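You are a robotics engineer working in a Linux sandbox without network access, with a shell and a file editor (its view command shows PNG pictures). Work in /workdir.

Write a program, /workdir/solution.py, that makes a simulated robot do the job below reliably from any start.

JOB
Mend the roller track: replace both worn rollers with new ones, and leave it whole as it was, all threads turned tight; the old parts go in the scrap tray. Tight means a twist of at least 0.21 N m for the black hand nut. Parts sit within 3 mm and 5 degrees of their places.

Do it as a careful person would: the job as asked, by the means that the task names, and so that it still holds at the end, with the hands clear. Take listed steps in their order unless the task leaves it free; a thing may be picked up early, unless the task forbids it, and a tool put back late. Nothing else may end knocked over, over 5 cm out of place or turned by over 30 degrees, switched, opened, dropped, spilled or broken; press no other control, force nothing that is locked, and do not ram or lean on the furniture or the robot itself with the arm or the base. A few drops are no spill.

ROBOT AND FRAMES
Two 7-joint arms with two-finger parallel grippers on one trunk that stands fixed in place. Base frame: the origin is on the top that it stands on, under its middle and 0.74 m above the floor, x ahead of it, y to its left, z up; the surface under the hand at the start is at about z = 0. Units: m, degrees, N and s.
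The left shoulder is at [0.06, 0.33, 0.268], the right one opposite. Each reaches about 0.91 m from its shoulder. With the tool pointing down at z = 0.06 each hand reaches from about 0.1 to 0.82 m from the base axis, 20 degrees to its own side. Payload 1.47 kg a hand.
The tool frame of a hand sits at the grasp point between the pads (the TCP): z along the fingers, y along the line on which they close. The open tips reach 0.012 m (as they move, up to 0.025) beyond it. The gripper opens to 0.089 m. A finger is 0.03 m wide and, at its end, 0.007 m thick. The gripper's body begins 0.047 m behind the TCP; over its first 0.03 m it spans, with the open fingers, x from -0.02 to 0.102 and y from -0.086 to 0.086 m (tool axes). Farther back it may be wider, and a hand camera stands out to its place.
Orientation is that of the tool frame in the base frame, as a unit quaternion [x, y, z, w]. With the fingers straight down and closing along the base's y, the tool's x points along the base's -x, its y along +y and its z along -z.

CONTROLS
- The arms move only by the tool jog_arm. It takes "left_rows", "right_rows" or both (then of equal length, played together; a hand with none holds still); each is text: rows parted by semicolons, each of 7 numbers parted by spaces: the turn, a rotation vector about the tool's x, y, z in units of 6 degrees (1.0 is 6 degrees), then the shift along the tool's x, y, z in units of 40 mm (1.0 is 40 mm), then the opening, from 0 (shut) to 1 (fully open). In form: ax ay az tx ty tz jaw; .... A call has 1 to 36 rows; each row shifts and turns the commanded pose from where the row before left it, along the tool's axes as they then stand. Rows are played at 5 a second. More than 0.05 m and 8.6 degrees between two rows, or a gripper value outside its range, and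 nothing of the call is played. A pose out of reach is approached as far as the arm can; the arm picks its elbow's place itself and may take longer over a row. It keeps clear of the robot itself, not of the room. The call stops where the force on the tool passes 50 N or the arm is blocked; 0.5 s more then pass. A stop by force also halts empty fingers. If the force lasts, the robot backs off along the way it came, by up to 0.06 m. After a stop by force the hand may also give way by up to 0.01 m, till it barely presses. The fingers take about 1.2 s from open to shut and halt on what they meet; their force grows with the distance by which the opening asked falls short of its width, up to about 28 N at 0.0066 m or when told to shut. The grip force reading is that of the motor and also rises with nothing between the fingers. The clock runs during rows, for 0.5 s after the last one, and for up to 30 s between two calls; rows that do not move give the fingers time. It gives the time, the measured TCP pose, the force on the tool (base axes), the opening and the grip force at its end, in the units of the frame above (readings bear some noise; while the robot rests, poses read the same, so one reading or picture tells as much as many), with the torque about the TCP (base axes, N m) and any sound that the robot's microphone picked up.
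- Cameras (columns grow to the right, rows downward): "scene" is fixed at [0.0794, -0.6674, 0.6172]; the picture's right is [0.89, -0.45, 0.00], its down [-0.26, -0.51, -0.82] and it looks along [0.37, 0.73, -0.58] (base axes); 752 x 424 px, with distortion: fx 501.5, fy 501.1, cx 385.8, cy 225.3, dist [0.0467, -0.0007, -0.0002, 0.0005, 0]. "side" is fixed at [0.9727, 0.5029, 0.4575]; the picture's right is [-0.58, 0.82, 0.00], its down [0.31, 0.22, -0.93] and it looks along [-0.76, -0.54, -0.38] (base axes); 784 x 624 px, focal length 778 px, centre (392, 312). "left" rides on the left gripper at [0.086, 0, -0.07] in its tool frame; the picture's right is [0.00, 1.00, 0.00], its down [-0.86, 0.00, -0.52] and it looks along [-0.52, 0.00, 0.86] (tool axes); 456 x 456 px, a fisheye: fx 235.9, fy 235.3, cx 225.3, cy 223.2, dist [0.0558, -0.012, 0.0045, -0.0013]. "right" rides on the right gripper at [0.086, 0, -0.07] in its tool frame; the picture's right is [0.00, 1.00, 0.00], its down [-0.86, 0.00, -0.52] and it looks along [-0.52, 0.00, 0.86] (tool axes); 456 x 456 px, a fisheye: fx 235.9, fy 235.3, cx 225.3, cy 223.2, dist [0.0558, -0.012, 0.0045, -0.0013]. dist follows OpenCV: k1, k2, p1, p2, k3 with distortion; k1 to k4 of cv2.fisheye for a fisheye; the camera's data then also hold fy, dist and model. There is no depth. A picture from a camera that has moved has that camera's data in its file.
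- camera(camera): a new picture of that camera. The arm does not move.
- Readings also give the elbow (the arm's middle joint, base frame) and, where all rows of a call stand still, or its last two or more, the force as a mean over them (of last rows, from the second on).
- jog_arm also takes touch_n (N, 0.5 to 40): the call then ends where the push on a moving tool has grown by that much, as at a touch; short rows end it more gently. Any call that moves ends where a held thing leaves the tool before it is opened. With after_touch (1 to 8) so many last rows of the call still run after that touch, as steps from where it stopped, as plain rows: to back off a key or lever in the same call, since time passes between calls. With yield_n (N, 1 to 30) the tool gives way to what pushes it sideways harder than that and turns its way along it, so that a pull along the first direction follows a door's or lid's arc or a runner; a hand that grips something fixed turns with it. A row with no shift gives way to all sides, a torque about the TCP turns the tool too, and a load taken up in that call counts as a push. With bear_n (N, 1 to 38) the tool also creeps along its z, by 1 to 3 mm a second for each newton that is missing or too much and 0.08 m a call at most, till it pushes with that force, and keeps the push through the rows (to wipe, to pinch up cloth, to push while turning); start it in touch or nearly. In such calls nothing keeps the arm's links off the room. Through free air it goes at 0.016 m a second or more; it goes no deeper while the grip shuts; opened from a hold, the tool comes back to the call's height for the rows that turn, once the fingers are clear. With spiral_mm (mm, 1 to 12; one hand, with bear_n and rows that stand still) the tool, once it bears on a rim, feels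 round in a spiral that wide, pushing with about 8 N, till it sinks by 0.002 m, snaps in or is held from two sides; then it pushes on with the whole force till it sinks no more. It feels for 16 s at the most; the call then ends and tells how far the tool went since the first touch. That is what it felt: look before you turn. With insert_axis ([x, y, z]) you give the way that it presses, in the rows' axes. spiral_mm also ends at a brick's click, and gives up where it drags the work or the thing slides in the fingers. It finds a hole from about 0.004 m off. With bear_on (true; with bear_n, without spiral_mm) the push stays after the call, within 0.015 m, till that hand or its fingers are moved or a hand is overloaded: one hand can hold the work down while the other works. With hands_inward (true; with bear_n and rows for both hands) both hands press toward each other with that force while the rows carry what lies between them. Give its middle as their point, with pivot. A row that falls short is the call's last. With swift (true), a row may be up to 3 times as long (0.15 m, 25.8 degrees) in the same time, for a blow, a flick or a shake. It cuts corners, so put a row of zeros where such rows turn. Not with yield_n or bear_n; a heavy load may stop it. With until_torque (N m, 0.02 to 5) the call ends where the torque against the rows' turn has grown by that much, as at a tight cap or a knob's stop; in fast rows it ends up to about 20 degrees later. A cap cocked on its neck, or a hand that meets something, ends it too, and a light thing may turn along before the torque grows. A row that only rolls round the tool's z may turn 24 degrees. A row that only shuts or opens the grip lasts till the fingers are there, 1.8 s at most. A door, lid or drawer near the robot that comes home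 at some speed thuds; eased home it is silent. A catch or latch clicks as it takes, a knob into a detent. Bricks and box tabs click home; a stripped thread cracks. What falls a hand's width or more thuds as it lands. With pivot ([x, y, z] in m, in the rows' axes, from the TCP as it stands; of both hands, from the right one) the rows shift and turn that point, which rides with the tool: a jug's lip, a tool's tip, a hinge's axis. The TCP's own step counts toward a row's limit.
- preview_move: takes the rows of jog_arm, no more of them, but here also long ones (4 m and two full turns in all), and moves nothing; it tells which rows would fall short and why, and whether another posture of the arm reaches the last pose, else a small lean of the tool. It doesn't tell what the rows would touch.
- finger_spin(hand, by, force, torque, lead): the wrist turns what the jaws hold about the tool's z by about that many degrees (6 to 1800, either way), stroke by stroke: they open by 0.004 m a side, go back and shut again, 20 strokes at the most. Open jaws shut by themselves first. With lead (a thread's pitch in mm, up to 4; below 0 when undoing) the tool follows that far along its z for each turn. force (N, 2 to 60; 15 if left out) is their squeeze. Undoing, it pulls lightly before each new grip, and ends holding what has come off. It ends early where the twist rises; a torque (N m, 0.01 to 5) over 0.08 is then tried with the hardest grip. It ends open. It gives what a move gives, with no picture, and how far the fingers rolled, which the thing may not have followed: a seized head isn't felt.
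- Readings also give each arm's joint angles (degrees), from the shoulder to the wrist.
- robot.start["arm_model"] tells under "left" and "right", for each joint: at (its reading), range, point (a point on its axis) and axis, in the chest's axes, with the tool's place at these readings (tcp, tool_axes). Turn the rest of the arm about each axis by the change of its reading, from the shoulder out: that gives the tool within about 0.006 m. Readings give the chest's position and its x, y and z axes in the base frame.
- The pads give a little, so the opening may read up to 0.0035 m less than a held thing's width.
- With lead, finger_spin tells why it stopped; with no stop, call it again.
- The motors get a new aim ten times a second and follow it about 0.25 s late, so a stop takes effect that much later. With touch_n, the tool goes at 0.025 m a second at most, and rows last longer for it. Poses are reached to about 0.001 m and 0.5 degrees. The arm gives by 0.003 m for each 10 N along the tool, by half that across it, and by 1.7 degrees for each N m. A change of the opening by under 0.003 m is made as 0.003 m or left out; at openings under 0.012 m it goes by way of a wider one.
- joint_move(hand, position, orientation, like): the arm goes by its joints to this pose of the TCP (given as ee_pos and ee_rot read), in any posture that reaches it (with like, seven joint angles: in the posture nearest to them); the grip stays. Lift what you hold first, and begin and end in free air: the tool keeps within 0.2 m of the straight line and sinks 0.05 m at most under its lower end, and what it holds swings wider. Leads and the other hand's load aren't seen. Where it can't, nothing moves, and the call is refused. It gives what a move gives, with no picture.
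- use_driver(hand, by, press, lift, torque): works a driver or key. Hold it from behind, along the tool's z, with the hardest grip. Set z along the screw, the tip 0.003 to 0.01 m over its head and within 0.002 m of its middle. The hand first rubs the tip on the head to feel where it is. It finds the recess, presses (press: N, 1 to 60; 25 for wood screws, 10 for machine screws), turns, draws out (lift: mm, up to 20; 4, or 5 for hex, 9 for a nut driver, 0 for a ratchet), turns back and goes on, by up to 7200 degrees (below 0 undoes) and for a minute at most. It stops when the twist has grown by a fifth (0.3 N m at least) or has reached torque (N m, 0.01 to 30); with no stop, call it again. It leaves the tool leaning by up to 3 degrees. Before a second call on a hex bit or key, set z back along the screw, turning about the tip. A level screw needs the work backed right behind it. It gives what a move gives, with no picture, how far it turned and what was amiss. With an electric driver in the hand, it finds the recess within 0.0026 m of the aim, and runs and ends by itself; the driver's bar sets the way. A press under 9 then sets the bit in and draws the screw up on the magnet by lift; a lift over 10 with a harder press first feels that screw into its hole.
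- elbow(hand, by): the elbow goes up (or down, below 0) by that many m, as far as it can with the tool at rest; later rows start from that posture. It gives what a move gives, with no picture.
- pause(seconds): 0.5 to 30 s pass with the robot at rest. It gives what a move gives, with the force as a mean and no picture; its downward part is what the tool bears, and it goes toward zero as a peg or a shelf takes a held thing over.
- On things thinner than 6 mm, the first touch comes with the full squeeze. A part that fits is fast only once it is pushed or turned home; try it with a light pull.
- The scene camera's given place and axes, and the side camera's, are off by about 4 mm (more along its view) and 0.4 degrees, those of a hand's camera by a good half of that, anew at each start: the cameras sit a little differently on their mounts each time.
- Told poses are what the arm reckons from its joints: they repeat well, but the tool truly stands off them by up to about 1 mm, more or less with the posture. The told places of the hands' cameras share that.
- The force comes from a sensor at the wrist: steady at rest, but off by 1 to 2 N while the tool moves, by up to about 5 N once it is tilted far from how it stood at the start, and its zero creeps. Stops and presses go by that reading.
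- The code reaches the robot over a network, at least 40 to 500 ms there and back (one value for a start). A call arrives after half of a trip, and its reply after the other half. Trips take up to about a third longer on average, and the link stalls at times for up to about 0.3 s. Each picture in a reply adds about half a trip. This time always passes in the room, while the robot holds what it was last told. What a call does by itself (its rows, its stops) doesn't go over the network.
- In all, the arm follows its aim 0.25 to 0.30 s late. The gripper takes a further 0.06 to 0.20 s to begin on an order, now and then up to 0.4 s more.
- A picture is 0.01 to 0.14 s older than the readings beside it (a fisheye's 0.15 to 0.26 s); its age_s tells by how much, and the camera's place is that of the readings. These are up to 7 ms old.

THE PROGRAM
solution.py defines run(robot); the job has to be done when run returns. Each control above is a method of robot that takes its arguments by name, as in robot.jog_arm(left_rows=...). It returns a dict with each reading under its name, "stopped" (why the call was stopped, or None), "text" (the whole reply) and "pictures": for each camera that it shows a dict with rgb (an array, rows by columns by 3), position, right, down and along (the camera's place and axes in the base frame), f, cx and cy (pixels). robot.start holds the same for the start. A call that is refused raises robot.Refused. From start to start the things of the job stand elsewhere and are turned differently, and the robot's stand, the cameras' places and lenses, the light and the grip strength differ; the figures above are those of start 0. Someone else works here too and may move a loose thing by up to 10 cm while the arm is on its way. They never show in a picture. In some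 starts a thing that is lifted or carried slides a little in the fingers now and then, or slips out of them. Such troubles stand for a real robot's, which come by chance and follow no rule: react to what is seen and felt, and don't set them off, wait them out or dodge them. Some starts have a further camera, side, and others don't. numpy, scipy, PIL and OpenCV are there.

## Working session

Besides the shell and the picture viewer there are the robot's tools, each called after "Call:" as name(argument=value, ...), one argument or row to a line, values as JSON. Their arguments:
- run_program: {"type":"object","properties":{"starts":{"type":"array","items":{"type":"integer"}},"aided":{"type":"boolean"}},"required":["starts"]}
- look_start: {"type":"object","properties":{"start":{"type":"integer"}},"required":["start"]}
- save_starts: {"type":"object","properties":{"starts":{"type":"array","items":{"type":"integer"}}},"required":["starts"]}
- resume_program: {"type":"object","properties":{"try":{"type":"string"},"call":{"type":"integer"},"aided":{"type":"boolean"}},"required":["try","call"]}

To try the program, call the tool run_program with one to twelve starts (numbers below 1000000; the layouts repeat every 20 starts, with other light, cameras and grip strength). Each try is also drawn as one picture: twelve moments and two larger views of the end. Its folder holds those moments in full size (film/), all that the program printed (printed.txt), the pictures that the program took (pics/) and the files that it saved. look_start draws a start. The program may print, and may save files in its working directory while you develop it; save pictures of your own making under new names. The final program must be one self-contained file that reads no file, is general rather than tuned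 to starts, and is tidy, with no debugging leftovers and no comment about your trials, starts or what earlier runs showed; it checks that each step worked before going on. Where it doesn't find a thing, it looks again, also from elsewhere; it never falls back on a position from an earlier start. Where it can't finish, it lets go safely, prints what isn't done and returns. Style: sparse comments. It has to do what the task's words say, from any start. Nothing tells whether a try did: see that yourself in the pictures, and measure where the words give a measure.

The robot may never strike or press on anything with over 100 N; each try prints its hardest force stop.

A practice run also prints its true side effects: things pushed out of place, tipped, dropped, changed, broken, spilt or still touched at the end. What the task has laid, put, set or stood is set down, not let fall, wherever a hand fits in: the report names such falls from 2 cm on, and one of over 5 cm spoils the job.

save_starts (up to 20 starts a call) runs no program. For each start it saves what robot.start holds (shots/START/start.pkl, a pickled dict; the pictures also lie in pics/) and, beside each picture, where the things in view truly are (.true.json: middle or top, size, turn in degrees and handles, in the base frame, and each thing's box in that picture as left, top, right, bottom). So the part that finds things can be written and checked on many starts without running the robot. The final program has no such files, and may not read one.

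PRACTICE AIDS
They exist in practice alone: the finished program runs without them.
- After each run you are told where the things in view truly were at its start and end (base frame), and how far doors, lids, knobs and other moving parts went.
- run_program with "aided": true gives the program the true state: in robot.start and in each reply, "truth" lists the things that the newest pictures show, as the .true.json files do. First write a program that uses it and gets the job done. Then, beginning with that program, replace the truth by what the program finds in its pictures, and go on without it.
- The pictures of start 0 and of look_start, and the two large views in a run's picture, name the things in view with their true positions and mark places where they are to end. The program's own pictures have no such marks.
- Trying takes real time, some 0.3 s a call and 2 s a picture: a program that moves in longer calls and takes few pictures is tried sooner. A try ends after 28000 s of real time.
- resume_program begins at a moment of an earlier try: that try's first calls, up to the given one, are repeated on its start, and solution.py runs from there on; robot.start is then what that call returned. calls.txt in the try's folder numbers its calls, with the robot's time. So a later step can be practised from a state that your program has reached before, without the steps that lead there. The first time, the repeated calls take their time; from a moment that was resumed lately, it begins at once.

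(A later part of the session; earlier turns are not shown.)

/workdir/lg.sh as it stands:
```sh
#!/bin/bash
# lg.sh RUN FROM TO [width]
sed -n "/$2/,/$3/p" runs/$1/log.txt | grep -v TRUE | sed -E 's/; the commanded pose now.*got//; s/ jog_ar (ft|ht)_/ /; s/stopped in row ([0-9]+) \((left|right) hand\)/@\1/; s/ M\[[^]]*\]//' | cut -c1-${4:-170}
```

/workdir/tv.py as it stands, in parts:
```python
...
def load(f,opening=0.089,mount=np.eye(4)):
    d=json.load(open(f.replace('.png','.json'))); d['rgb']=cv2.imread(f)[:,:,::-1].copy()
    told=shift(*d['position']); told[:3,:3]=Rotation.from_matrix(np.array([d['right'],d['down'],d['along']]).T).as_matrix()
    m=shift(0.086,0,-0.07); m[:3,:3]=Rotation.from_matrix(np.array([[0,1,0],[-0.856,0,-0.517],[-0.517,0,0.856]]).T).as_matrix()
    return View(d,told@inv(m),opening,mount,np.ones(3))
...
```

```bash
cd /workdir && ./lg.sh 010_start10 'STEP find the worn' 'STEP fit new roller 2' 200; for r in 010_start11 010_start13 010_start16; do echo $r; grep -E '## (spot|calib)' runs/$r/log.txt; tail -6 runs/$r/log.txt | grep -v TRUE | cut -c1-200; done
```

```text
## STEP find the worn rollers at call 133 cpu 11.761
134 [585] l rows=3 <469.0 589.6 155.0 | 0.2 0.1 -50.1> F[0.0, -0.4, 0.0] w0.0888 g0 q[ 12 120 -92]  
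135 [590] l rows=17 <329.9 51.1 190.6 | 0.1 -0.1 0.1> F[0.3, -0.2, 0.1] w0.0888 g0 q[-13 137  46]  
137 [591] l camera  <329.9 51.1 190.5 | 0.1 -0.1 -0.0> F[0.3, -0.2, 0.1] w0.0888 g0 q[-13 137  46]  
## orange [1.000 1.000 0.000 1.000 0.000 1.000]
## STEP scrap worn roller 1 at call 137 cpu 11.815
138 [594] l rows=5 <330.2 51.2 341.1 | 0.1 -0.1 0.1> F[0.1, -0.8, -0.2] w0.0888 g0 q[-18 116  46]  
139 [598] l rows=17 <299.2 620.4 339.4 | 0.2 0.4 40.0> F[0.6, -0.6, 0.1] w0.0888 g0 q[-38 116  17]  
140 [602] r rows=19 <378.0 25.9 337.9 | -0.3 -0.3 0.6> F[-0.2, -0.6, 0.2] w0.0888 g0 q[ 0 99 48]  
141 [603] r rows=1 <380.9 24.1 339.9 | 0.1 0.3 0.0> F[-0.2, -0.5, 0.1] w0.0888 g0 q[ 0 99 48]  
142 [605] r rows=5 <379.4 25.2 154.9 | -0.1 0.1 0.5> F[-0.3, -0.7, 0.2] w0.0888 g0 q[  7 122  51]  
143 [606] r rows=2 <380.2 25.1 93.7 | 0.3 -0.1 0.3> F[-0.1, -0.6, 0.2] w0.0464 g0 q[ 14 125  54]  
144 [609] r rows=7,touch_n=4.0 <380.9 24.7 59.1 | 0.2 -0.1 0.2> F[0.2, -2.3, 0.6] w0.0459 g0 q[ 18 126  56]  
145 [610] r rows=1 <380.4 23.6 58.4 | -0.1 0.1 -0.0> F[0.8, -3.9, 0.2] w0.0275 g28 q[ 18 126  56]  
146 [612] r rows=5 <380.4 25.1 98.8 | 0.1 -0.0 0.1> F[-0.1, -0.4, -1.2] w0.0275 g28 q[ 13 125  54]  
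147 [613] r rows=2 <380.8 25.0 154.4 | 0.1 0.1 0.1> F[-0.3, -0.5, -1.0] w0.0275 g28 q[  7 122  51]  
148 [615] r rows=8 <402.9 -221.6 154.7 | 0.2 0.0 -15.6> F[-0.1, -0.6, -1.3] w0.0275 g28 q[-16 146  30]  
150 [616] r camera  <403.3 -221.2 155.0 | 0.1 0.0 -15.6> F[-0.1, -0.5, -1.1] w0.0275 g29 q[-16 146  30]  
## tray <422.2 -223.5 33.5 | 0.0 0.0 -17.0> [0.930 0.382 0.930 0.056]
151 [619] r rows=1 <414.9 -247.6 154.9 | 0.0 -0.1 -17.1> F[-0.3, -0.6, -1.1] w0.0275 g28 q[-15 145  28]  
152 [620] r rows=2 <414.5 -246.9 75.9 | -0.1 -0.2 -17.1> F[-0.5, -0.5, -1.4] w0.0275 g28 q[ -4 150  30]  
153 [622] r rows=8,touch_n=3.0 <414.4 -247.4 40.5 | -0.1 -0.2 -17.2> F[-0.2, -0.5, -1.2] w0.0275 g27 q[  2 151  31]  
154 [625] r rows=10,touch_n=3.0 <414.9 -247.0 30.3 | -0.1 -0.1 -17.2> F[0.0, -0.5, 0.4] w0.0275 g28 q[  4 151  32] @8: TOUCH 
## down worn roller <0.1 0.4 -0.1 | -0.1 -0.1 -0.2>
156 [626] r camera  <414.9 -247.0 30.3 | -0.1 -0.1 -17.2> F[0.2, -0.5, 0.3] w0.0275 g28 q[  4 151  32]  
## tray <421.4 -224.5 33.2 | 0.0 0.0 -17.0> [0.969 0.000 0.000 0.800]
157 [628] r rows=1 <414.8 -247.0 30.3 | -0.1 -0.1 -16.7> F[-0.1, -0.5, 0.2] w0.0397 g0 q[  4 151  31]  
158 [630] r rows=2 <414.9 -246.8 70.2 | 0.0 -0.1 -16.6> F[0.3, -0.3, 0.0] w0.0397 g0 q[ -3 150  29]  
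## STEP scrap worn roller 2 at call 158 cpu 14.663
159 [631] r rows=3 <414.6 -246.9 155.6 | -0.1 -0.0 -17.0> F[0.0, -0.5, 0.2] w0.0397 g0 q[-15 145  28]  
160 [634] r rows=11 <379.9 129.2 155.2 | 0.1 0.2 0.5> F[-0.4, -0.7, -0.1] w0.0397 g0 q[ 23 102  63]  
161 [635] r rows=2 <379.7 129.5 94.7 | 0.0 0.2 0.3> F[0.1, -0.6, 0.5] w0.0456 g0 q[ 28 105  65]  
162 [637] r rows=8,touch_n=4.0 <379.7 128.8 58.4 | -0.1 0.3 0.3> F[-0.2, -0.9, 0.0] w0.0456 g0 q[ 32 106  66]  
163 [639] r rows=1 <379.6 127.7 58.4 | -0.2 0.3 0.2> F[-0.6, -3.2, 0.1] w0.0281 g28 q[ 32 106  66]  
164 [640] r rows=5 <379.9 128.9 98.9 | 0.0 0.2 0.5> F[0.0, -0.7, -1.2] w0.0281 g28 q[ 28 105  64]  
165 [642] r rows=2 <379.2 128.5 154.6 | -0.1 0.5 0.5> F[-0.1, -0.5, -1.1] w0.0281 g28 q[ 23 102  63]  
166 [645] r rows=11 <402.0 -219.1 154.2 | 0.1 -0.1 -17.2> F[-0.1, -0.6, -0.9] w0.0281 g28 q[-16 146  33]  
168 [646] r camera  <402.2 -218.7 154.3 | 0.0 -0.1 -17.2> F[-0.1, -0.4, -1.0] w0.0281 g28 q[-16 146  33]  
## tray <422.2 -223.3 33.4 | 0.0 0.0 -17.0> [0.917 0.159 0.917 0.159]
169 [649] r rows=1 <429.3 -198.6 154.4 | 0.0 -0.1 -17.1> F[-0.1, -0.5, -1.0] w0.0275 g28 q[ -9 140  35]  
170 [650] r rows=2 <428.5 -198.6 75.7 | 0.0 -0.1 -16.8> F[0.1, -0.5, -1.1] w0.0275 g28 q[  1 145  37]  
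171 [652] r rows=8,touch_n=3.0 <428.5 -198.5 40.2 | 0.0 -0.2 -16.8> F[0.1, -0.5, -1.0] w0.0275 g28 q[  7 145  39]  
172 [654] r rows=9,touch_n=3.0 <428.7 -198.1 30.6 | 0.0 -0.1 -16.8> F[0.2, -0.7, 0.4] w0.0275 g28 q[  8 145  39] @7: TOUCH 
## down worn roller <-0.6 1.0 0.2 | 0.0 -0.1 0.2>
174 [655] r camera  <428.7 -198.1 30.6 | 0.0 -0.1 -16.8> F[0.2, -0.5, 0.4] w0.0275 g28 q[  8 145  39]  
## tray <421.3 -224.6 32.5 | 0.0 0.0 -17.1> [0.968 0.000 0.000 0.333]
175 [658] r rows=1 <428.6 -198.1 30.5 | 0.0 -0.1 -16.8> F[-0.1, -0.5, 0.1] w0.0397 g0 q[  8 145  39]  
176 [660] r rows=2 <428.8 -198.7 70.5 | 0.0 -0.1 -16.8> F[-0.2, -0.5, 0.1] w0.0397 g0 q[  2 145  37]  
## STEP fit new roller 1 at call 176 cpu 18.015
177 [662] r rows=9 <429.4 -200.2 340.5 | 0.1 0.1 -17.1> F[-0.2, -0.5, 0.1] w0.0397 g0 q[-17 116  34]  
178 [665] r rows=13 <301.3 -619.9 339.2 | 0.3 -0.1 -40.0> F[-0.3, -0.6, 0.1] w0.0397 g0 q[-23 118   0]  
179 [668] l rows=8 <370.8 361.2 339.4 | 0.2 0.1 18.2> F[0.2, -0.4, -0.7] w0.0888 g0 q[-37 127  30]  
180 [669] l rows=5 <370.9 362.3 154.4 | 0.1 0.2 18.2> F[0.1, -0.4, 0.1] w0.0888 g0 q[-31 153  30]  
181 [671] l rows=2 <372.0 362.1 82.9 | 0.1 0.1 17.7> F[0.2, -0.8, -0.3] w0.0459 g0 q[-19 159  27]  
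183 [672] l camera  <372.0 362.1 82.9 | 0.1 0.1 17.7> F[0.2, -0.9, -0.3] w0.0459 g0 q[-19 159  27]  
## locate new roller <372.0 362.0 25.0 | 0.0 0.0 18.0> <372.5 359.0 24.8 | 0.0 -0.0 21.3> 0.829
184 [673] l rows=1 <372.3 358.5 72.5 | 0.1 0.1 21.2> F[0.1, -0.5, 0.0] w0.0459 g0 q[-16 159  30]  
185 [675] l rows=7,touch_n=4.0 <372.0 359.7 37.5 | 0.1 0.1 21.2> F[0.3, -0.4, -0.2] w0.0459 g0 q[ -7 161  24]  
186 [677] l rows=1 <372.1 359.2 37.6 | 0.1 -0.0 21.2> F[0.1, -0.6, 0.3] w0.0275 g28 q[ -7 161  24]  
188 [678] l camera  <372.1 359.2 37.6 | 0.1 -0.0 21.2> F[0.2, -0.6, 0.4] w0.0275 g28 q[ -7 161  25]  
## gripped new roller <0.3 0.0 -12.8 | 0.0 0.0 0.0> <-0.2 0.5 -13.1 | 0.0 -0.1 0.1> 0.742
189 [680] l rows=4 <371.5 359.2 67.6 | 0.1 -0.0 21.2> F[0.4, 0.0, -1.7] w0.0275 g28 q[-16 160  31]  
190 [682] l rows=3 <371.5 358.8 155.2 | -0.1 0.0 21.2> F[0.6, -1.0, -1.6] w0.0275 g28 q[-31 153  33]  
191 [685] l rows=10 <380.2 25.6 155.5 | -0.3 0.2 0.5> F[0.0, -0.7, -1.7] w0.0275 g28 q[  0 130  44]  
192 [687] l rows=2 <380.8 24.9 97.9 | -0.1 -0.2 0.0> F[0.2, -0.9, -1.6] w0.0275 g28 q[  6 133  42]  
194 [688] l camera  <380.9 25.0 98.0 | -0.1 -0.2 0.0> F[0.2, -0.9, -1.5] w0.0275 g28 q[  6 133  42]  
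## in hand new roller <0.3 0.0 -12.8 | 0.0 0.0 0.0> <-0.6 0.8 -12.8 | -0.0 -0.2 0.3> 0.774 <-0.1 0.7 -12.8 | -0.0 -0.0 0.2> 0.857
195 [690] l rows=2 <381.2 24.1 86.8 | -0.1 -0.2 0.0> F[0.3, -0.8, -1.6] w0.0275 g28 q[  8 133  42]  
196 [690] l rows=1 <381.2 24.1 86.3 | -0.1 -0.2 0.0> F[0.4, -0.9, -1.5] w0.0275 g28 q[  8 134  42]  
197 [692] l rows=1 <379.9 24.1 85.8 | -0.1 -0.2 -0.1> F[0.3, -0.5, -1.7] w0.0275 g28 q[  8 134  42]  
198 [692] l rows=1 <381.2 24.3 86.3 | 0.3 0.3 0.0> F[0.2, -0.6, -1.5] w0.0275 g28 q[  8 133  41]  
199 [696] l rows=16,touch_n=3.0 <381.4 24.1 58.6 | -0.3 0.0 0.0> F[-0.2, -0.5, -0.1] w0.0275 g28 q[ 12 134  39] @16: TOUCH 
## insert new roller 0 -0.220 <0.7 -0.2 -0.2 | -0.3 -0.0 -0.0>
200 [698] l rows=1 <380.9 24.1 58.6 | -0.3 0.0 0.0> F[0.1, -0.3, 0.0] w0.0397 g0 q[ 12 134  39]  
201 [699] l rows=2 <380.2 24.1 98.9 | -0.3 0.0 0.0> F[0.3, -0.6, -0.1] w0.0397 g0 q[  6 133  41]  
203 [700] l camera  <380.4 24.0 98.6 | -0.2 0.0 0.0> F[0.4, -0.5, -0.2] w0.0397 g0 q[  6 133  41]  
## seated new roller <1.2 -0.3 0.8 | 0.0 -0.0 -0.1> 0.793
## STEP fit new roller 2 at call 203 cpu 18.437
010_start11
## calibrated <0.2 1.8 2.3 | -0.2 0.2 0.2> <279.6 -0.1 0.0 | 0.0 0.0 -0.1> 0.804
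## spot near rail <425.0 455.0 28.5 | 0.0 0.0 -70.0>
## spot far rail <305.0 530.0 28.5 | 0.0 0.0 -70.0>
## spot bridge <485.0 560.0 27.5 | 0.0 0.0 -50.0>
## spot near nut <530.0 425.0 28.5 | 0.0 0.0 120.0>
## spot far nut <200.0 590.0 28.5 | 0.0 0.0 0.0>
75 jog_arm REFUSED row 7 steps farther than a row can; nothing moved
76 [488] l jog_ar ft_rows=2 <199.0 590.1 205.2 | 0.1 -0.1 0.2> F[0.4, 0.2, -1.3] M[-0.04, 0.08, 0.0] w0.05 g0 q[-54 149 -26]  
77 [494] l jog_ar ft_rows=26 <276.9 -0.4 205.5 | 0.0 -0.1 -0.3> F[0.6, 0.2, -0.7] M[-0.03, 0.09, 0.0] w0.05 g0 q[-13 134  53]  
79 [495] l camera  <277.0 -0.5 205.4 | -0.1 -0.1 -0.3> F[0.7, 0.2, -0.7] M[-0.03, 0.1, 0.0] w0.05 g0 q[-13 134  53]  
## END [take off the bridge]
010_start13
## calibrated <2.6 1.6 -3.2 | 0.0 0.3 -0.3> <280.3 0.4 -0.0 | 0.0 0.0 0.2> 0.804
## spot near rail <395.0 440.0 28.5 | 0.0 0.0 -90.0>
## spot far rail <215.0 590.0 28.5 | 0.0 0.0 -30.0>
## spot bridge <470.0 590.0 27.5 | 0.0 0.0 -50.0>
## spot near nut <470.0 380.0 28.5 | 0.0 0.0 100.0>
## spot far nut <365.0 230.0 28.5 | 0.0 0.0 80.0>
136 jog_arm REFUSED row 7 steps farther than a row can; nothing moved
137 [615] l jog_ar ft_rows=1 <213.9 590.9 170.4 | 0.1 0.1 -30.1> F[-0.4, 0.2, 0.0] M[-0.04, -0.05, 0.0] w0.0888 g0 q[-44 152 -60]  
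138 [621] l jog_ar ft_rows=26 <231.4 -0.2 205.1 | 0.1 0.3 0.0> F[-0.6, 0.2, -0.1] M[-0.05, -0.08, 0.01] w0.0888 g0 q[-20 138  53]  
140 [623] l camera  <231.4 -0.2 205.1 | 0.1 0.2 0.0> F[-0.6, 0.2, -0.1] M[-0.05, -0.07, 0.0] w0.0888 g0 q[-20 138  53]  
## END [find the worn rollers]
010_start16
## calibrated <4.1 -1.6 0.8 | -0.2 0.2 -0.1> <280.2 99.8 0.0 | 0.0 0.0 0.3> 0.803
## spot near rail <455.0 530.0 28.5 | 0.0 0.0 -70.0>
## spot far rail <290.0 605.0 28.5 | 0.0 0.0 -60.0>
## spot bridge <110.0 680.0 27.5 | 0.0 0.0 -10.0>
## spot near nut <500.0 650.0 28.5 | 0.0 0.0 0.0>
## spot far nut <365.0 590.0 28.5 | 0.0 0.0 -10.0>
87 [504] l jog_ar ft_rows=2 <280.8 100.4 205.8 | -0.2 -0.1 0.2> F[0.2, -0.4, -1.6] M[0.06, 0.03, -0.01] w0.0319 g27 q[-35 147  28]  ['head pan, tilt: [3.3, 62.5]']
88 [510] l jog_ar ft_rows=27 <108.2 679.3 208.4 | 0.2 0.2 -9.9> F[0.0, -0.7, -1.4] M[0.11, 0.0, 0.0] w0.0319 g28 q[-34 140 -69]  ['head pan, tilt: [3.3, 62.5]']
89 [511] l jog_ar ft_rows=1 <111.4 679.7 205.0 | 0.3 0.1 -9.8> F[0.3, -0.5, -1.6] M[0.07, 0.05, -0.01] w0.0319 g28 q[-33 141 -68]  ['head pan, tilt: [3.3, 62.5]']
91 [512] l camera  <111.6 679.5 204.9 | 0.2 0.2 -9.8> F[0.1, -0.3, -1.5] M[0.05, 0.03, -0.02] w0.0319 g28 q[-33 141 -68]  
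## END [take off the bridge]
```

```bash
cd /workdir && cat truth.py | head -30; ls shots | head -30; ls runs/010_start9; python3 - <<'E'
import json,glob,math
for s in range(20):
    T={}
    for f in glob.glob(f'shots/{s}/pics/*.true.json'):
        d=json.load(open(f))
        d=d if isinstance(d,list) else d.get('things',d)
        for t in d:
            c=t.get('centre') or t.get('top') or t.get('middle')
            if c: T[(t['name'],tuple(round(a,3) for a in c))]=t
    out=[]
    for (n,c),t in T.items():
        if 'orange' in n and c[2]<0.03: out.append(f"sp({c[0]:.3f},{c[1]:.3f}) yaw{t['yaw']:.0f} r{math.hypot(c[0]-.06,c[1]-.33):.3f} az{math.degrees(math.atan2(c[1]-.33,c[0]-.06)):.0f}")
        if 'tray' in n: out.append(f"tray({c[0]:.3f},{c[1]:.3f}) yaw{t['yaw']:.0f} rR{math.hypot(c[0]-.06,c[1]+.33):.2f}")
        if 'bridge' in n: out.append(f"TR({c[0]:.2f},{c[1]:.2f})")
        if 'leaf' in n: out.append(f"leaf({c[0]:.2f},{c[1]:.2f})")
    print(s,' '.join(sorted(out)))
E
```

```text
import json,glob,pickle
def truth(i):
    T={}
    for f in glob.glob(f'shots/{i}/pics/*.true.json'):
        for t in json.load(open(f))['things']:
            T[(t['name'],tuple(t.get('centre',t.get('top'))))]=t
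    return list(T.values())
if __name__=='__main__':
  for i in range(20):
    T=truth(i)
    d=pickle.load(open(f'shots/{i}/start.pkl','rb'))
    print('==',i,d['left_ee_pos'],d['right_ee_pos'],d['chest position'],list(d['pictures']))
    s=''
    for n in ['yellow sensor bridge','scrap tray','leaflet','worn roller']:
        for t in T:
            if t['name']==n: s+=f" {n.split()[-1] if n!='worn roller' else 'worn'}{t['centre']}@{t['yaw']}"
    for t in T:
        if t['name']=='orange roller' and t['centre'][2]<0.04: s+=f" new{t['centre']}@{t['yaw']}"
    print(s, set(t['name'] for t in T)-{'yellow sensor bridge','scrap tray','leaflet','worn roller','orange roller','scrap','black hand nut','white guide rail'}, len(T), set(tuple(t['size']) for t in T if t['name'] in('white guide rail','yellow sensor bridge','worn roller','black hand nut','scrap tray')))
0
1
10
11
12
13
14
15
16
17
18
19
2
3
4
5
6
7
8
9
calls.txt
ck_0.pkl
ck_112.pkl
ck_31.pkl
ck_51.pkl
ck_72.pkl
ck_92.pkl
film
film.png
log.txt
pics
printed.txt
solution.py
0 TR(0.33,0.05) leaf(0.61,-0.05) sp(0.407,0.302) yaw-120 r0.348 az-5 sp(0.437,0.354) yaw-120 r0.378 az4 tray(0.247,-0.226) yaw-85 rR0.21
1 TR(0.43,0.00) leaf(0.72,-0.09) sp(0.495,0.198) yaw-100 r0.455 az-17 sp(0.506,0.257) yaw-100 r0.452 az-9 tray(0.380,-0.324) yaw-120 rR0.32
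2 TR(0.43,0.20) sp(0.344,0.502) yaw-76 r0.332 az31 sp(0.359,0.444) yaw-76 r0.320 az21 tray(0.402,-0.097) yaw-56 rR0.41
3 TR(0.38,0.05) sp(0.414,0.282) yaw-94 r0.357 az-8 sp(0.419,0.342) yaw-94 r0.359 az2 tray(0.334,-0.221) yaw-112 rR0.29
4 TR(0.43,0.05) sp(0.316,0.265) yaw-104 r0.264 az-14 sp(0.331,0.323) yaw-104 r0.271 az-1 tray(0.345,-0.236) yaw-114 rR0.30
5 TR(0.38,0.15) leaf(0.66,0.18) sp(0.366,0.431) yaw-109 r0.322 az18 sp(0.386,0.488) yaw-109 r0.362 az26
6 TR(0.33,0.05) leaf(0.58,0.02) sp(0.242,0.360) yaw-76 r0.184 az9 sp(0.257,0.302) yaw-76 r0.199 az-8
7 TR(0.38,0.15) sp(0.427,0.415) yaw-95 r0.377 az13 sp(0.432,0.475) yaw-95 r0.399 az21 tray(0.460,-0.131) yaw-80 rR0.45
8 TR(0.43,0.05) sp(0.489,0.298) yaw-116 r0.430 az-4 sp(0.515,0.352) yaw-116 r0.456 az3 tray(0.424,-0.263) yaw-71 rR0.37
9 TR(0.33,0.10) sp(0.224,0.372) yaw-93 r0.169 az14 sp(0.228,0.432) yaw-93 r0.197 az31 tray(0.266,-0.203) yaw-54 rR0.24
10 TR(0.38,0.05) leaf(0.67,0.14) sp(0.373,0.358) yaw-69 r0.314 az5 sp(0.394,0.302) yaw-69 r0.335 az-5
11 TR(0.28,0.00) leaf(0.55,0.01) sp(0.315,0.273) yaw-121 r0.261 az-13 sp(0.346,0.325) yaw-121 r0.286 az-1 tray(0.274,-0.339) yaw-96 rR0.21
12 TR(0.28,0.10) leaf(0.49,0.17) sp(0.219,0.429) yaw-71 r0.187 az32 sp(0.239,0.373) yaw-71 r0.184 az14 tray(0.210,-0.178) yaw-110 rR0.21
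13 TR(0.28,0.00) leaf(0.57,0.05) sp(0.215,0.273) yaw-106 r0.165 az-20 sp(0.232,0.331) yaw-106 r0.172 az0 tray(0.318,-0.326) yaw-71 rR0.26
14 TR(0.38,0.10) leaf(0.60,0.16) sp(0.283,0.360) yaw-103 r0.225 az8 sp(0.296,0.419) yaw-103 r0.252 az21
15 TR(0.43,0.20) sp(0.446,0.547) yaw-85 r0.443 az29 sp(0.451,0.488) yaw-85 r0.422 az22 tray(0.439,-0.084) yaw-93 rR0.45
16 TR(0.28,0.10) leaf(0.53,0.03) sp(0.368,0.405) yaw-82 r0.317 az14 sp(0.377,0.345) yaw-82 r0.317 az3
17 TR(0.38,0.10) leaf(0.66,0.15) sp(0.362,0.362) yaw-101 r0.304 az6 sp(0.373,0.421) yaw-101 r0.326 az16
18 TR(0.43,0.05) leaf(0.71,0.12) sp(0.445,0.259) yaw-97 r0.391 az-10 sp(0.453,0.319) yaw-97 r0.393 az-2
19 TR(0.38,0.05) leaf(0.60,0.16) sp(0.356,0.348) yaw-70 r0.297 az3 sp(0.376,0.291) yaw-70 r0.318 az-7
```

```bash
cd /workdir && ./lg.sh 008_start6 'STEP fit new roller 1' 'STEP put back' 150 | head -60; tail -3 runs/008_start6/log.txt | cut -c1-200; ./lg.sh 010_start14 'STEP fit new roller 1' 'STEP put back' 150 | grep -B3 -A7 '## locate'; python3 - <<'E'
import pickle
d=pickle.load(open('shots/0/start.pkl','rb'))
for k,v in d['arm_model']['left'].items(): print(k,v)
E
```

```text
## STEP fit new roller 1 at call 177 cpu 14.614
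178 [638] r rows=9 <269.1 -201.9 339.9 | -0.1 -0.0 -5.8> F[-0.2, 0.8, 0.2] w0.0395 g0 q[-51 135  17]  
179 [642] r rows=13 <299.2 -618.8 340.6 | -0.2 0.2 -40.2> F[-0.4, 0.9, 0.4] w0.0395 g0 q[-21 118  -3]  
180 [645] l rows=8 <240.9 358.2 339.1 | 0.2 0.1 12.2> F[0.1, 0.4, -0.3] w0.0595 g0 q[-59 141   6]  
181 [646] l rows=5 <242.4 358.3 154.3 | 0.3 0.2 12.2> F[-0.2, 0.0, 0.0] w0.0595 g0 q[-64 174   6]  
182 [648] l rows=1 <222.6 354.9 155.3 | 0.2 0.1 12.2> F[0.2, -0.1, -0.2] w0.0595 g0 q[-72 176   6]  
183 [650] l rows=2 <222.7 354.4 92.8 | -0.2 -0.1 11.7> F[0.1, -0.1, -0.1] w0.0595 g0 q[-86 181  40]  
185 [651] l camera  <222.5 354.6 92.9 | 0.1 -0.2 11.7> F[0.1, -0.1, -0.2] w0.0595 g0 q[-86 181  40]  
## locate new roller <242.0 358.0 25.0 | 0.0 0.0 12.0> <241.8 359.6 25.1 | 0.0 -0.0 14.0> 0.817 [[0.940 0.256 0.302 12.000] [0.917 0.240 0.360 12.000]
186 [653] l rows=3 <222.3 354.4 154.6 | -0.0 -0.2 11.7> F[-0.1, -0.1, -0.1] w0.0455 g0 q[-88 173  43]  
187 [655] l rows=1 <241.8 360.1 155.4 | 0.1 -0.2 14.0> F[0.0, -0.1, -0.2] w0.0455 g0 q[-82 170  45]  
188 [656] l rows=2 <241.2 359.5 68.0 | 0.0 0.2 14.0> F[-0.1, 0.0, 0.0] w0.0455 g0 q[-74 179  45]  
189 [658] l rows=6,touch_n=5.0 <241.3 359.8 38.4 | 0.1 -0.0 14.0> F[0.0, 0.0, 0.0] w0.0455 g0 q[-67 180  47]  
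190 [659] l rows=1 <241.3 359.7 38.5 | 0.0 0.0 14.0> F[0.1, 0.0, 0.2] w0.0276 g28 q[-67 180  47]  
191 [660] l rows=4 <241.1 358.9 68.8 | 0.0 0.0 14.0> F[-0.1, 0.2, -1.3] w0.0276 g28 q[-74 179  45]  
192 [662] l rows=3 <240.9 359.7 155.4 | 0.0 0.0 14.0> F[-0.1, 0.0, -1.5] w0.0276 g28 q[-82 170  45]  
193 [665] l rows=11 <329.5 24.1 155.1 | -0.1 -0.0 -0.1> F[-0.1, 0.0, -1.4] w0.0276 g28 q[ -9 137  55]  
194 [666] l rows=2 <329.9 23.9 98.8 | -0.1 -0.0 -0.1> F[0.1, 0.2, -1.2] w0.0276 g28 q[  1 140  48]  
196 [667] l camera  <329.7 24.1 98.3 | -0.1 -0.0 -0.1> F[0.1, 0.0, -1.3] w0.0276 g28 q[  1 140  48]  
## in hand new roller <0.5 0.0 -13.4 | 0.0 0.0 0.0> <3.5 -0.4 -12.3 | -0.0 0.7 -0.1> 0.603
197 [669] l rows=2 <326.6 25.2 85.4 | -0.1 -0.7 -0.1> F[-0.1, -0.1, -1.3] w0.0276 g28 q[  2 142  48]  
198 [670] l rows=1 <326.5 24.1 85.0 | -0.1 -0.7 -0.1> F[-0.1, -0.1, -1.4] w0.0276 g28 q[  2 142  47]  
199 [670] l rows=1 <326.5 24.2 85.0 | -0.1 -0.7 -0.1> F[-0.2, -0.1, -1.4] w0.0276 g28 q[  2 142  47]  
200 [671] l rows=1 <326.5 24.1 85.0 | -0.1 -0.7 -0.1> F[0.0, -0.1, -1.4] w0.0276 g28 q[  2 142  47]  
201 [673] l rows=16,touch_n=3.0 <326.5 24.0 79.8 | -0.1 -0.7 -0.1> F[0.4, 0.0, -1.3] w0.0276 g27 q[  4 142  46] @5: TOUCH 
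## insert new roller 0 21.512 <0.8 0.1 21.5 | -0.1 0.0 -0.0>
202 [677] l rows=3,bear_n=8,iral_mm=3 <328.5 23.8 59.5 | 0.0 -0.2 -0.2> F[0.4, 0.1, 0.0] w0.0276 g28 q[  8 142  41] @3: it sank and bears again, or is
203 [678] l rows=3,touch_n=3.0 <328.5 23.8 59.5 | 0.0 -0.2 -0.1> F[0.6, -0.1, -0.6] w0.0276 g28 q[  8 142  41] @3: TOUCH 
## insert new roller 1 1.212 <2.6 -0.1 1.2 | 0.0 0.5 -0.0>
204 [679] l rows=1 <328.4 23.8 59.5 | 0.0 -0.6 -0.1> F[0.0, 0.0, 0.0] w0.0395 g0 q[  8 142  42]  
205 [681] l rows=2 <328.5 22.8 99.3 | 0.0 -0.6 -0.1> F[0.1, 0.0, 0.0] w0.0395 g0 q[  0 140  49]  
## STEP fit new roller 2 at call 205 cpu 15.063
206 [682] l rows=2 <328.0 23.0 154.8 | -0.1 -0.7 -0.2> F[-0.1, 0.0, -0.3] w0.0595 g0 q[ -9 137  56]  
207 [684] l rows=9 <255.6 301.2 154.3 | 0.0 0.0 11.9> F[0.1, -0.1, 0.0] w0.0595 g0 q[-72 169  54]  
208 [685] l rows=1 <236.4 297.7 154.3 | 0.2 -0.1 12.3> F[0.3, 0.1, 0.1] w0.0595 g0 q[-77 172  55]  
209 [686] l rows=2 <235.5 297.2 93.0 | 0.0 0.1 11.9> F[0.0, 0.0, 0.2] w0.0595 g0 q[-71 180  54]  
211 [687] l camera  <235.7 297.2 93.2 | -0.0 -0.1 11.9> F[0.0, 0.1, 0.1] w0.0595 g0 q[-72 180  54]  
## locate new roller <256.0 302.0 25.0 | 0.0 0.0 12.0> <256.5 301.4 25.0 | -0.0 -0.0 14.0> 0.805 [[0.917 0.252 0.300 12.000] [0.797 0.322 0.160 0.000]
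212 [689] l rows=3 <235.9 297.4 154.7 | -0.0 -0.2 11.9> F[0.1, 0.1, -0.3] w0.0455 g0 q[-77 172  55]  
213 [690] l rows=1 <256.5 302.0 155.4 | 0.0 0.1 14.1> F[0.0, 0.0, 0.0] w0.0455 g0 q[-71 169  56]  
214 [691] l rows=2 <256.3 301.4 68.4 | 0.1 -0.0 14.1> F[0.2, 0.0, -0.1] w0.0455 g0 q[-59 178  57]  
215 [693] l rows=7,touch_n=5.0 <256.3 301.1 37.6 | -0.0 -0.1 14.1> F[0.0, 0.0, 0.0] w0.0455 g0 q[-48 179  60]  
216 [694] l rows=1 <256.4 301.4 38.0 | -0.0 -0.1 14.1> F[0.1, -0.2, 0.4] w0.0276 g28 q[-48 179  60]  
217 [696] l rows=4 <255.9 300.8 68.2 | -0.0 -0.1 14.1> F[0.1, -0.1, -1.4] w0.0276 g28 q[-59 178  57]  
218 [697] l rows=3 <256.0 300.5 154.6 | 0.0 0.0 14.1> F[0.0, 0.0, -1.8] w0.0276 g27 q[-71 169  56]  
219 [699] l rows=6 <329.9 127.3 154.6 | 0.0 0.0 -0.3> F[-0.2, -0.1, -1.4] w0.0276 g28 q[-29 149  57]  
220 [700] l rows=2 <330.1 127.9 98.5 | -0.1 -0.1 -0.5> F[0.0, 0.0, -1.5] w0.0276 g28 q[-20 153  55]  
222 [701] l camera  <330.0 128.0 98.5 | -0.1 -0.1 -0.3> F[0.0, -0.1, -1.2] w0.0276 g28 q[-20 153  55]  
## in hand new roller <0.0 0.0 -13.0 | 0.0 0.0 0.0> <0.2 -0.3 -12.7 | 0.0 -0.1 -0.2> 0.774
223 [702] l rows=2 <329.8 128.0 86.1 | 0.0 0.0 0.1> F[-0.1, -0.1, -1.1] w0.0276 g28 q[-18 154  54]  
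224 [706] l rows=16,touch_n=3.0 <329.9 127.6 59.1 | -0.0 -0.1 0.1> F[0.5, -0.3, 0.0] w0.0276 g28 q[-10 155  50] @16: TOUCH 
## insert new roller 0 0.384 <0.1 -0.2 0.4 | -0.0 -0.2 0.1>
225 [707] l rows=1 <329.9 127.6 59.1 | -0.0 -0.1 0.1> F[0.2, -0.1, 0.0] w0.0395 g0 q[-10 155  50]  
226 [708] l rows=2 <329.7 128.1 99.3 | 0.0 0.3 0.1> F[0.1, -0.3, -0.1] w0.0395 g0 q[-20 153  54]  
## STEP put back the far rail at call 226 cpu 15.430
   TRUE roller[330, 180, 46]@-90/90 roller[330, 24, 46]@-90/90 roller[330, 76, 46]@-90/90 roller[330, 128, 46]@-90/90 roller[330, -28, 46]@-90/90 roller[330, -80, 46]@-90/90 rail[96, -193, 9]@-101/0 r
## locate near rail <155.0 -115.0 9.0 | 0.0 0.0 -100.0> <150.9 -114.3 9.0 | 0.0 -0.0 -100.6> 0.010 [[0.714 0.097 -0.179 78.000]]
## END [put back the near rail]
177 [645] l rows=17 <290.2 415.9 156.4 | 0.1 0.2 -12.1> F[-0.5, -0.3, 0.0] w0.0397 g0 q[-45 164 -18]  
178 [646] l rows=2 <289.9 415.2 84.5 | 0.1 0.4 -12.1> F[-0.7, -0.5, -0.1] w0.0454 g0 q[-34 171 -18]  
180 [647] l camera  <289.9 415.1 84.7 | 0.2 0.3 -12.1> F[-0.6, -0.3, 0.0] w0.0454 g0 q[-34 171 -18]  
## locate new roller <290.0 416.0 25.0 | 0.0 0.0 -12.0> <296.7 418.7 24.7 | 0.0 0.0 -13.1> 0.805
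181 [648] l rows=1 <297.0 418.8 83.5 | 0.2 0.3 -13.1> F[-0.6, -0.2, -0.2] w0.0454 g0 q[-31 170 -20]  
183 [649] l camera  <296.8 418.6 83.4 | 0.2 0.3 -13.1> F[-0.7, -0.3, -0.2] w0.0454 g0 q[-31 170 -20]  
## locate new roller <296.7 418.7 24.7 | 0.0 0.0 -13.1> <296.8 419.0 24.8 | 0.0 0.1 -13.1> 0.829
184 [650] l rows=1 <296.7 418.7 73.6 | 0.2 0.3 -13.1> F[-0.7, -0.4, -0.2] w0.0454 g0 q[-29 171 -20]  
185 [653] l rows=8,touch_n=4.0 <297.1 419.2 38.4 | -0.2 -0.0 -13.1> F[-0.5, -0.3, -0.1] w0.0454 g0 q[-19 172 -21]  
186 [654] l rows=1 <297.0 419.2 38.4 | -0.2 -0.0 -13.1> F[-0.6, 0.0, 0.2] w0.0275 g28 q[-19 172 -21]  
188 [655] l camera  <297.0 419.2 38.4 | -0.2 -0.0 -13.1> F[-0.3, -0.3, -0.1] w0.0275 g28 q[-19 172 -21]  
## gripped new roller <-0.1 0.0 -13.6 | 0.0 0.0 0.0> <0.1 -0.3 -13.4 | 0.0 0.0 -0.1> 0.741
189 [657] l rows=4 <297.4 419.4 68.7 | -0.2 -0.0 -13.1> F[-0.6, 0.0, -1.5] w0.0275 g28 q[-28 171 -20]  
190 [658] l rows=3 <296.3 418.9 154.9 | -0.2 -0.0 -13.1> F[-0.5, -0.5, -1.4] w0.0275 g28 q[-44 164 -20]  
--
202 [678] l rows=9 <273.9 359.8 155.8 | 0.1 0.1 -11.9> F[-0.4, -0.3, -0.3] w0.0397 g0 q[-53 169 -10]  
203 [679] l rows=2 <274.3 360.3 83.5 | 0.1 0.2 -11.9> F[-0.7, -0.4, -0.3] w0.0454 g0 q[-42 177 -10]  
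205 [680] l camera  <274.3 360.2 83.5 | 0.2 0.1 -11.9> F[-0.4, -0.4, 0.1] w0.0454 g0 q[-42 177 -10]  
## locate new roller <274.0 360.0 25.0 | 0.0 0.0 -12.0> <283.1 360.4 24.8 | -0.0 -0.0 -13.2> 0.817
206 [681] l rows=1 <284.1 360.4 83.6 | 0.2 0.1 -13.2> F[-0.5, -0.2, -0.1] w0.0454 g0 q[-38 175 -11]  
208 [682] l camera  <283.8 360.4 83.5 | 0.2 0.1 -13.2> F[-0.5, -0.1, -0.3] w0.0454 g0 q[-38 175 -11]  
## locate new roller <283.1 360.4 24.8 | -0.0 -0.0 -13.2> <283.2 360.1 24.7 | -0.0 -0.1 -13.2> 0.805
209 [684] l rows=1 <282.9 360.0 73.2 | 0.1 0.2 -13.2> F[-0.6, -0.3, -0.3] w0.0454 g0 q[-36 176 -11]  
210 [686] l rows=8,touch_n=4.0 <283.5 359.8 38.0 | 0.2 0.1 -13.2> F[-0.5, -0.2, -0.3] w0.0454 g0 q[-25 177 -11]  
211 [687] l rows=1 <283.5 359.8 38.0 | 0.0 0.0 -13.6> F[-0.5, -0.2, 0.1] w0.0275 g28 q[-25 178 -11]  
213 [688] l camera  <283.5 359.8 38.0 | 0.0 0.0 -13.6> F[-0.4, -0.3, 0.2] w0.0275 g28 q[-25 178 -11]  
## gripped new roller <-0.4 0.0 -13.3 | 0.0 0.0 0.0> <-0.4 0.0 -12.9 | 0.0 -0.0 -0.3> 0.672
214 [690] l rows=4 <283.0 360.3 68.3 | 0.0 0.0 -13.6> F[-0.1, -0.4, -1.6] w0.0275 g28 q[-35 176 -12]  
215 [691] l rows=3 <282.5 360.2 154.3 | -0.1 0.1 -13.6> F[-0.5, -0.3, -1.6] w0.0275 g28 q[-50 168 -11]  
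at [84.35, -46.39, -42.77, 115.41, -29.99, 100.55, -134.02]
range [[-175.0, 175.0], [-116.0, 118.0], [-175.0, 175.0], [-3.0, 181.0], [-175.0, 175.0], [-95.0, 178.0], [-175.0, 175.0]]
point [[0.06, 0.33, 0.0], [0.06, 0.33, 0.0], [0.0391, 0.5411, 0.2021], [0.0772, 0.5182, 0.23], [0.3313, 0.313, 0.3591], [0.3313, 0.313, 0.3591], [0.3844, 0.2584, 0.2621]]
axis [[0.0, 0.0, -1.0], [0.9951, 0.0984, 0.0], [0.0712, -0.7205, -0.6898], [0.6844, 0.5384, -0.4917], [-0.686, 0.7039, -0.1841], [0.7162, 0.6979, -0.0003], [-0.0005, 0.001, 1.0]]
slides [False, False, False, False, False, False, False]
tcp [0.3845, 0.2583, 0.1123]
tool_axes [[-1.0, -0.0041, -0.0005], [-0.0041, 1.0, -0.001], [0.0005, -0.001, -1.0]]
```

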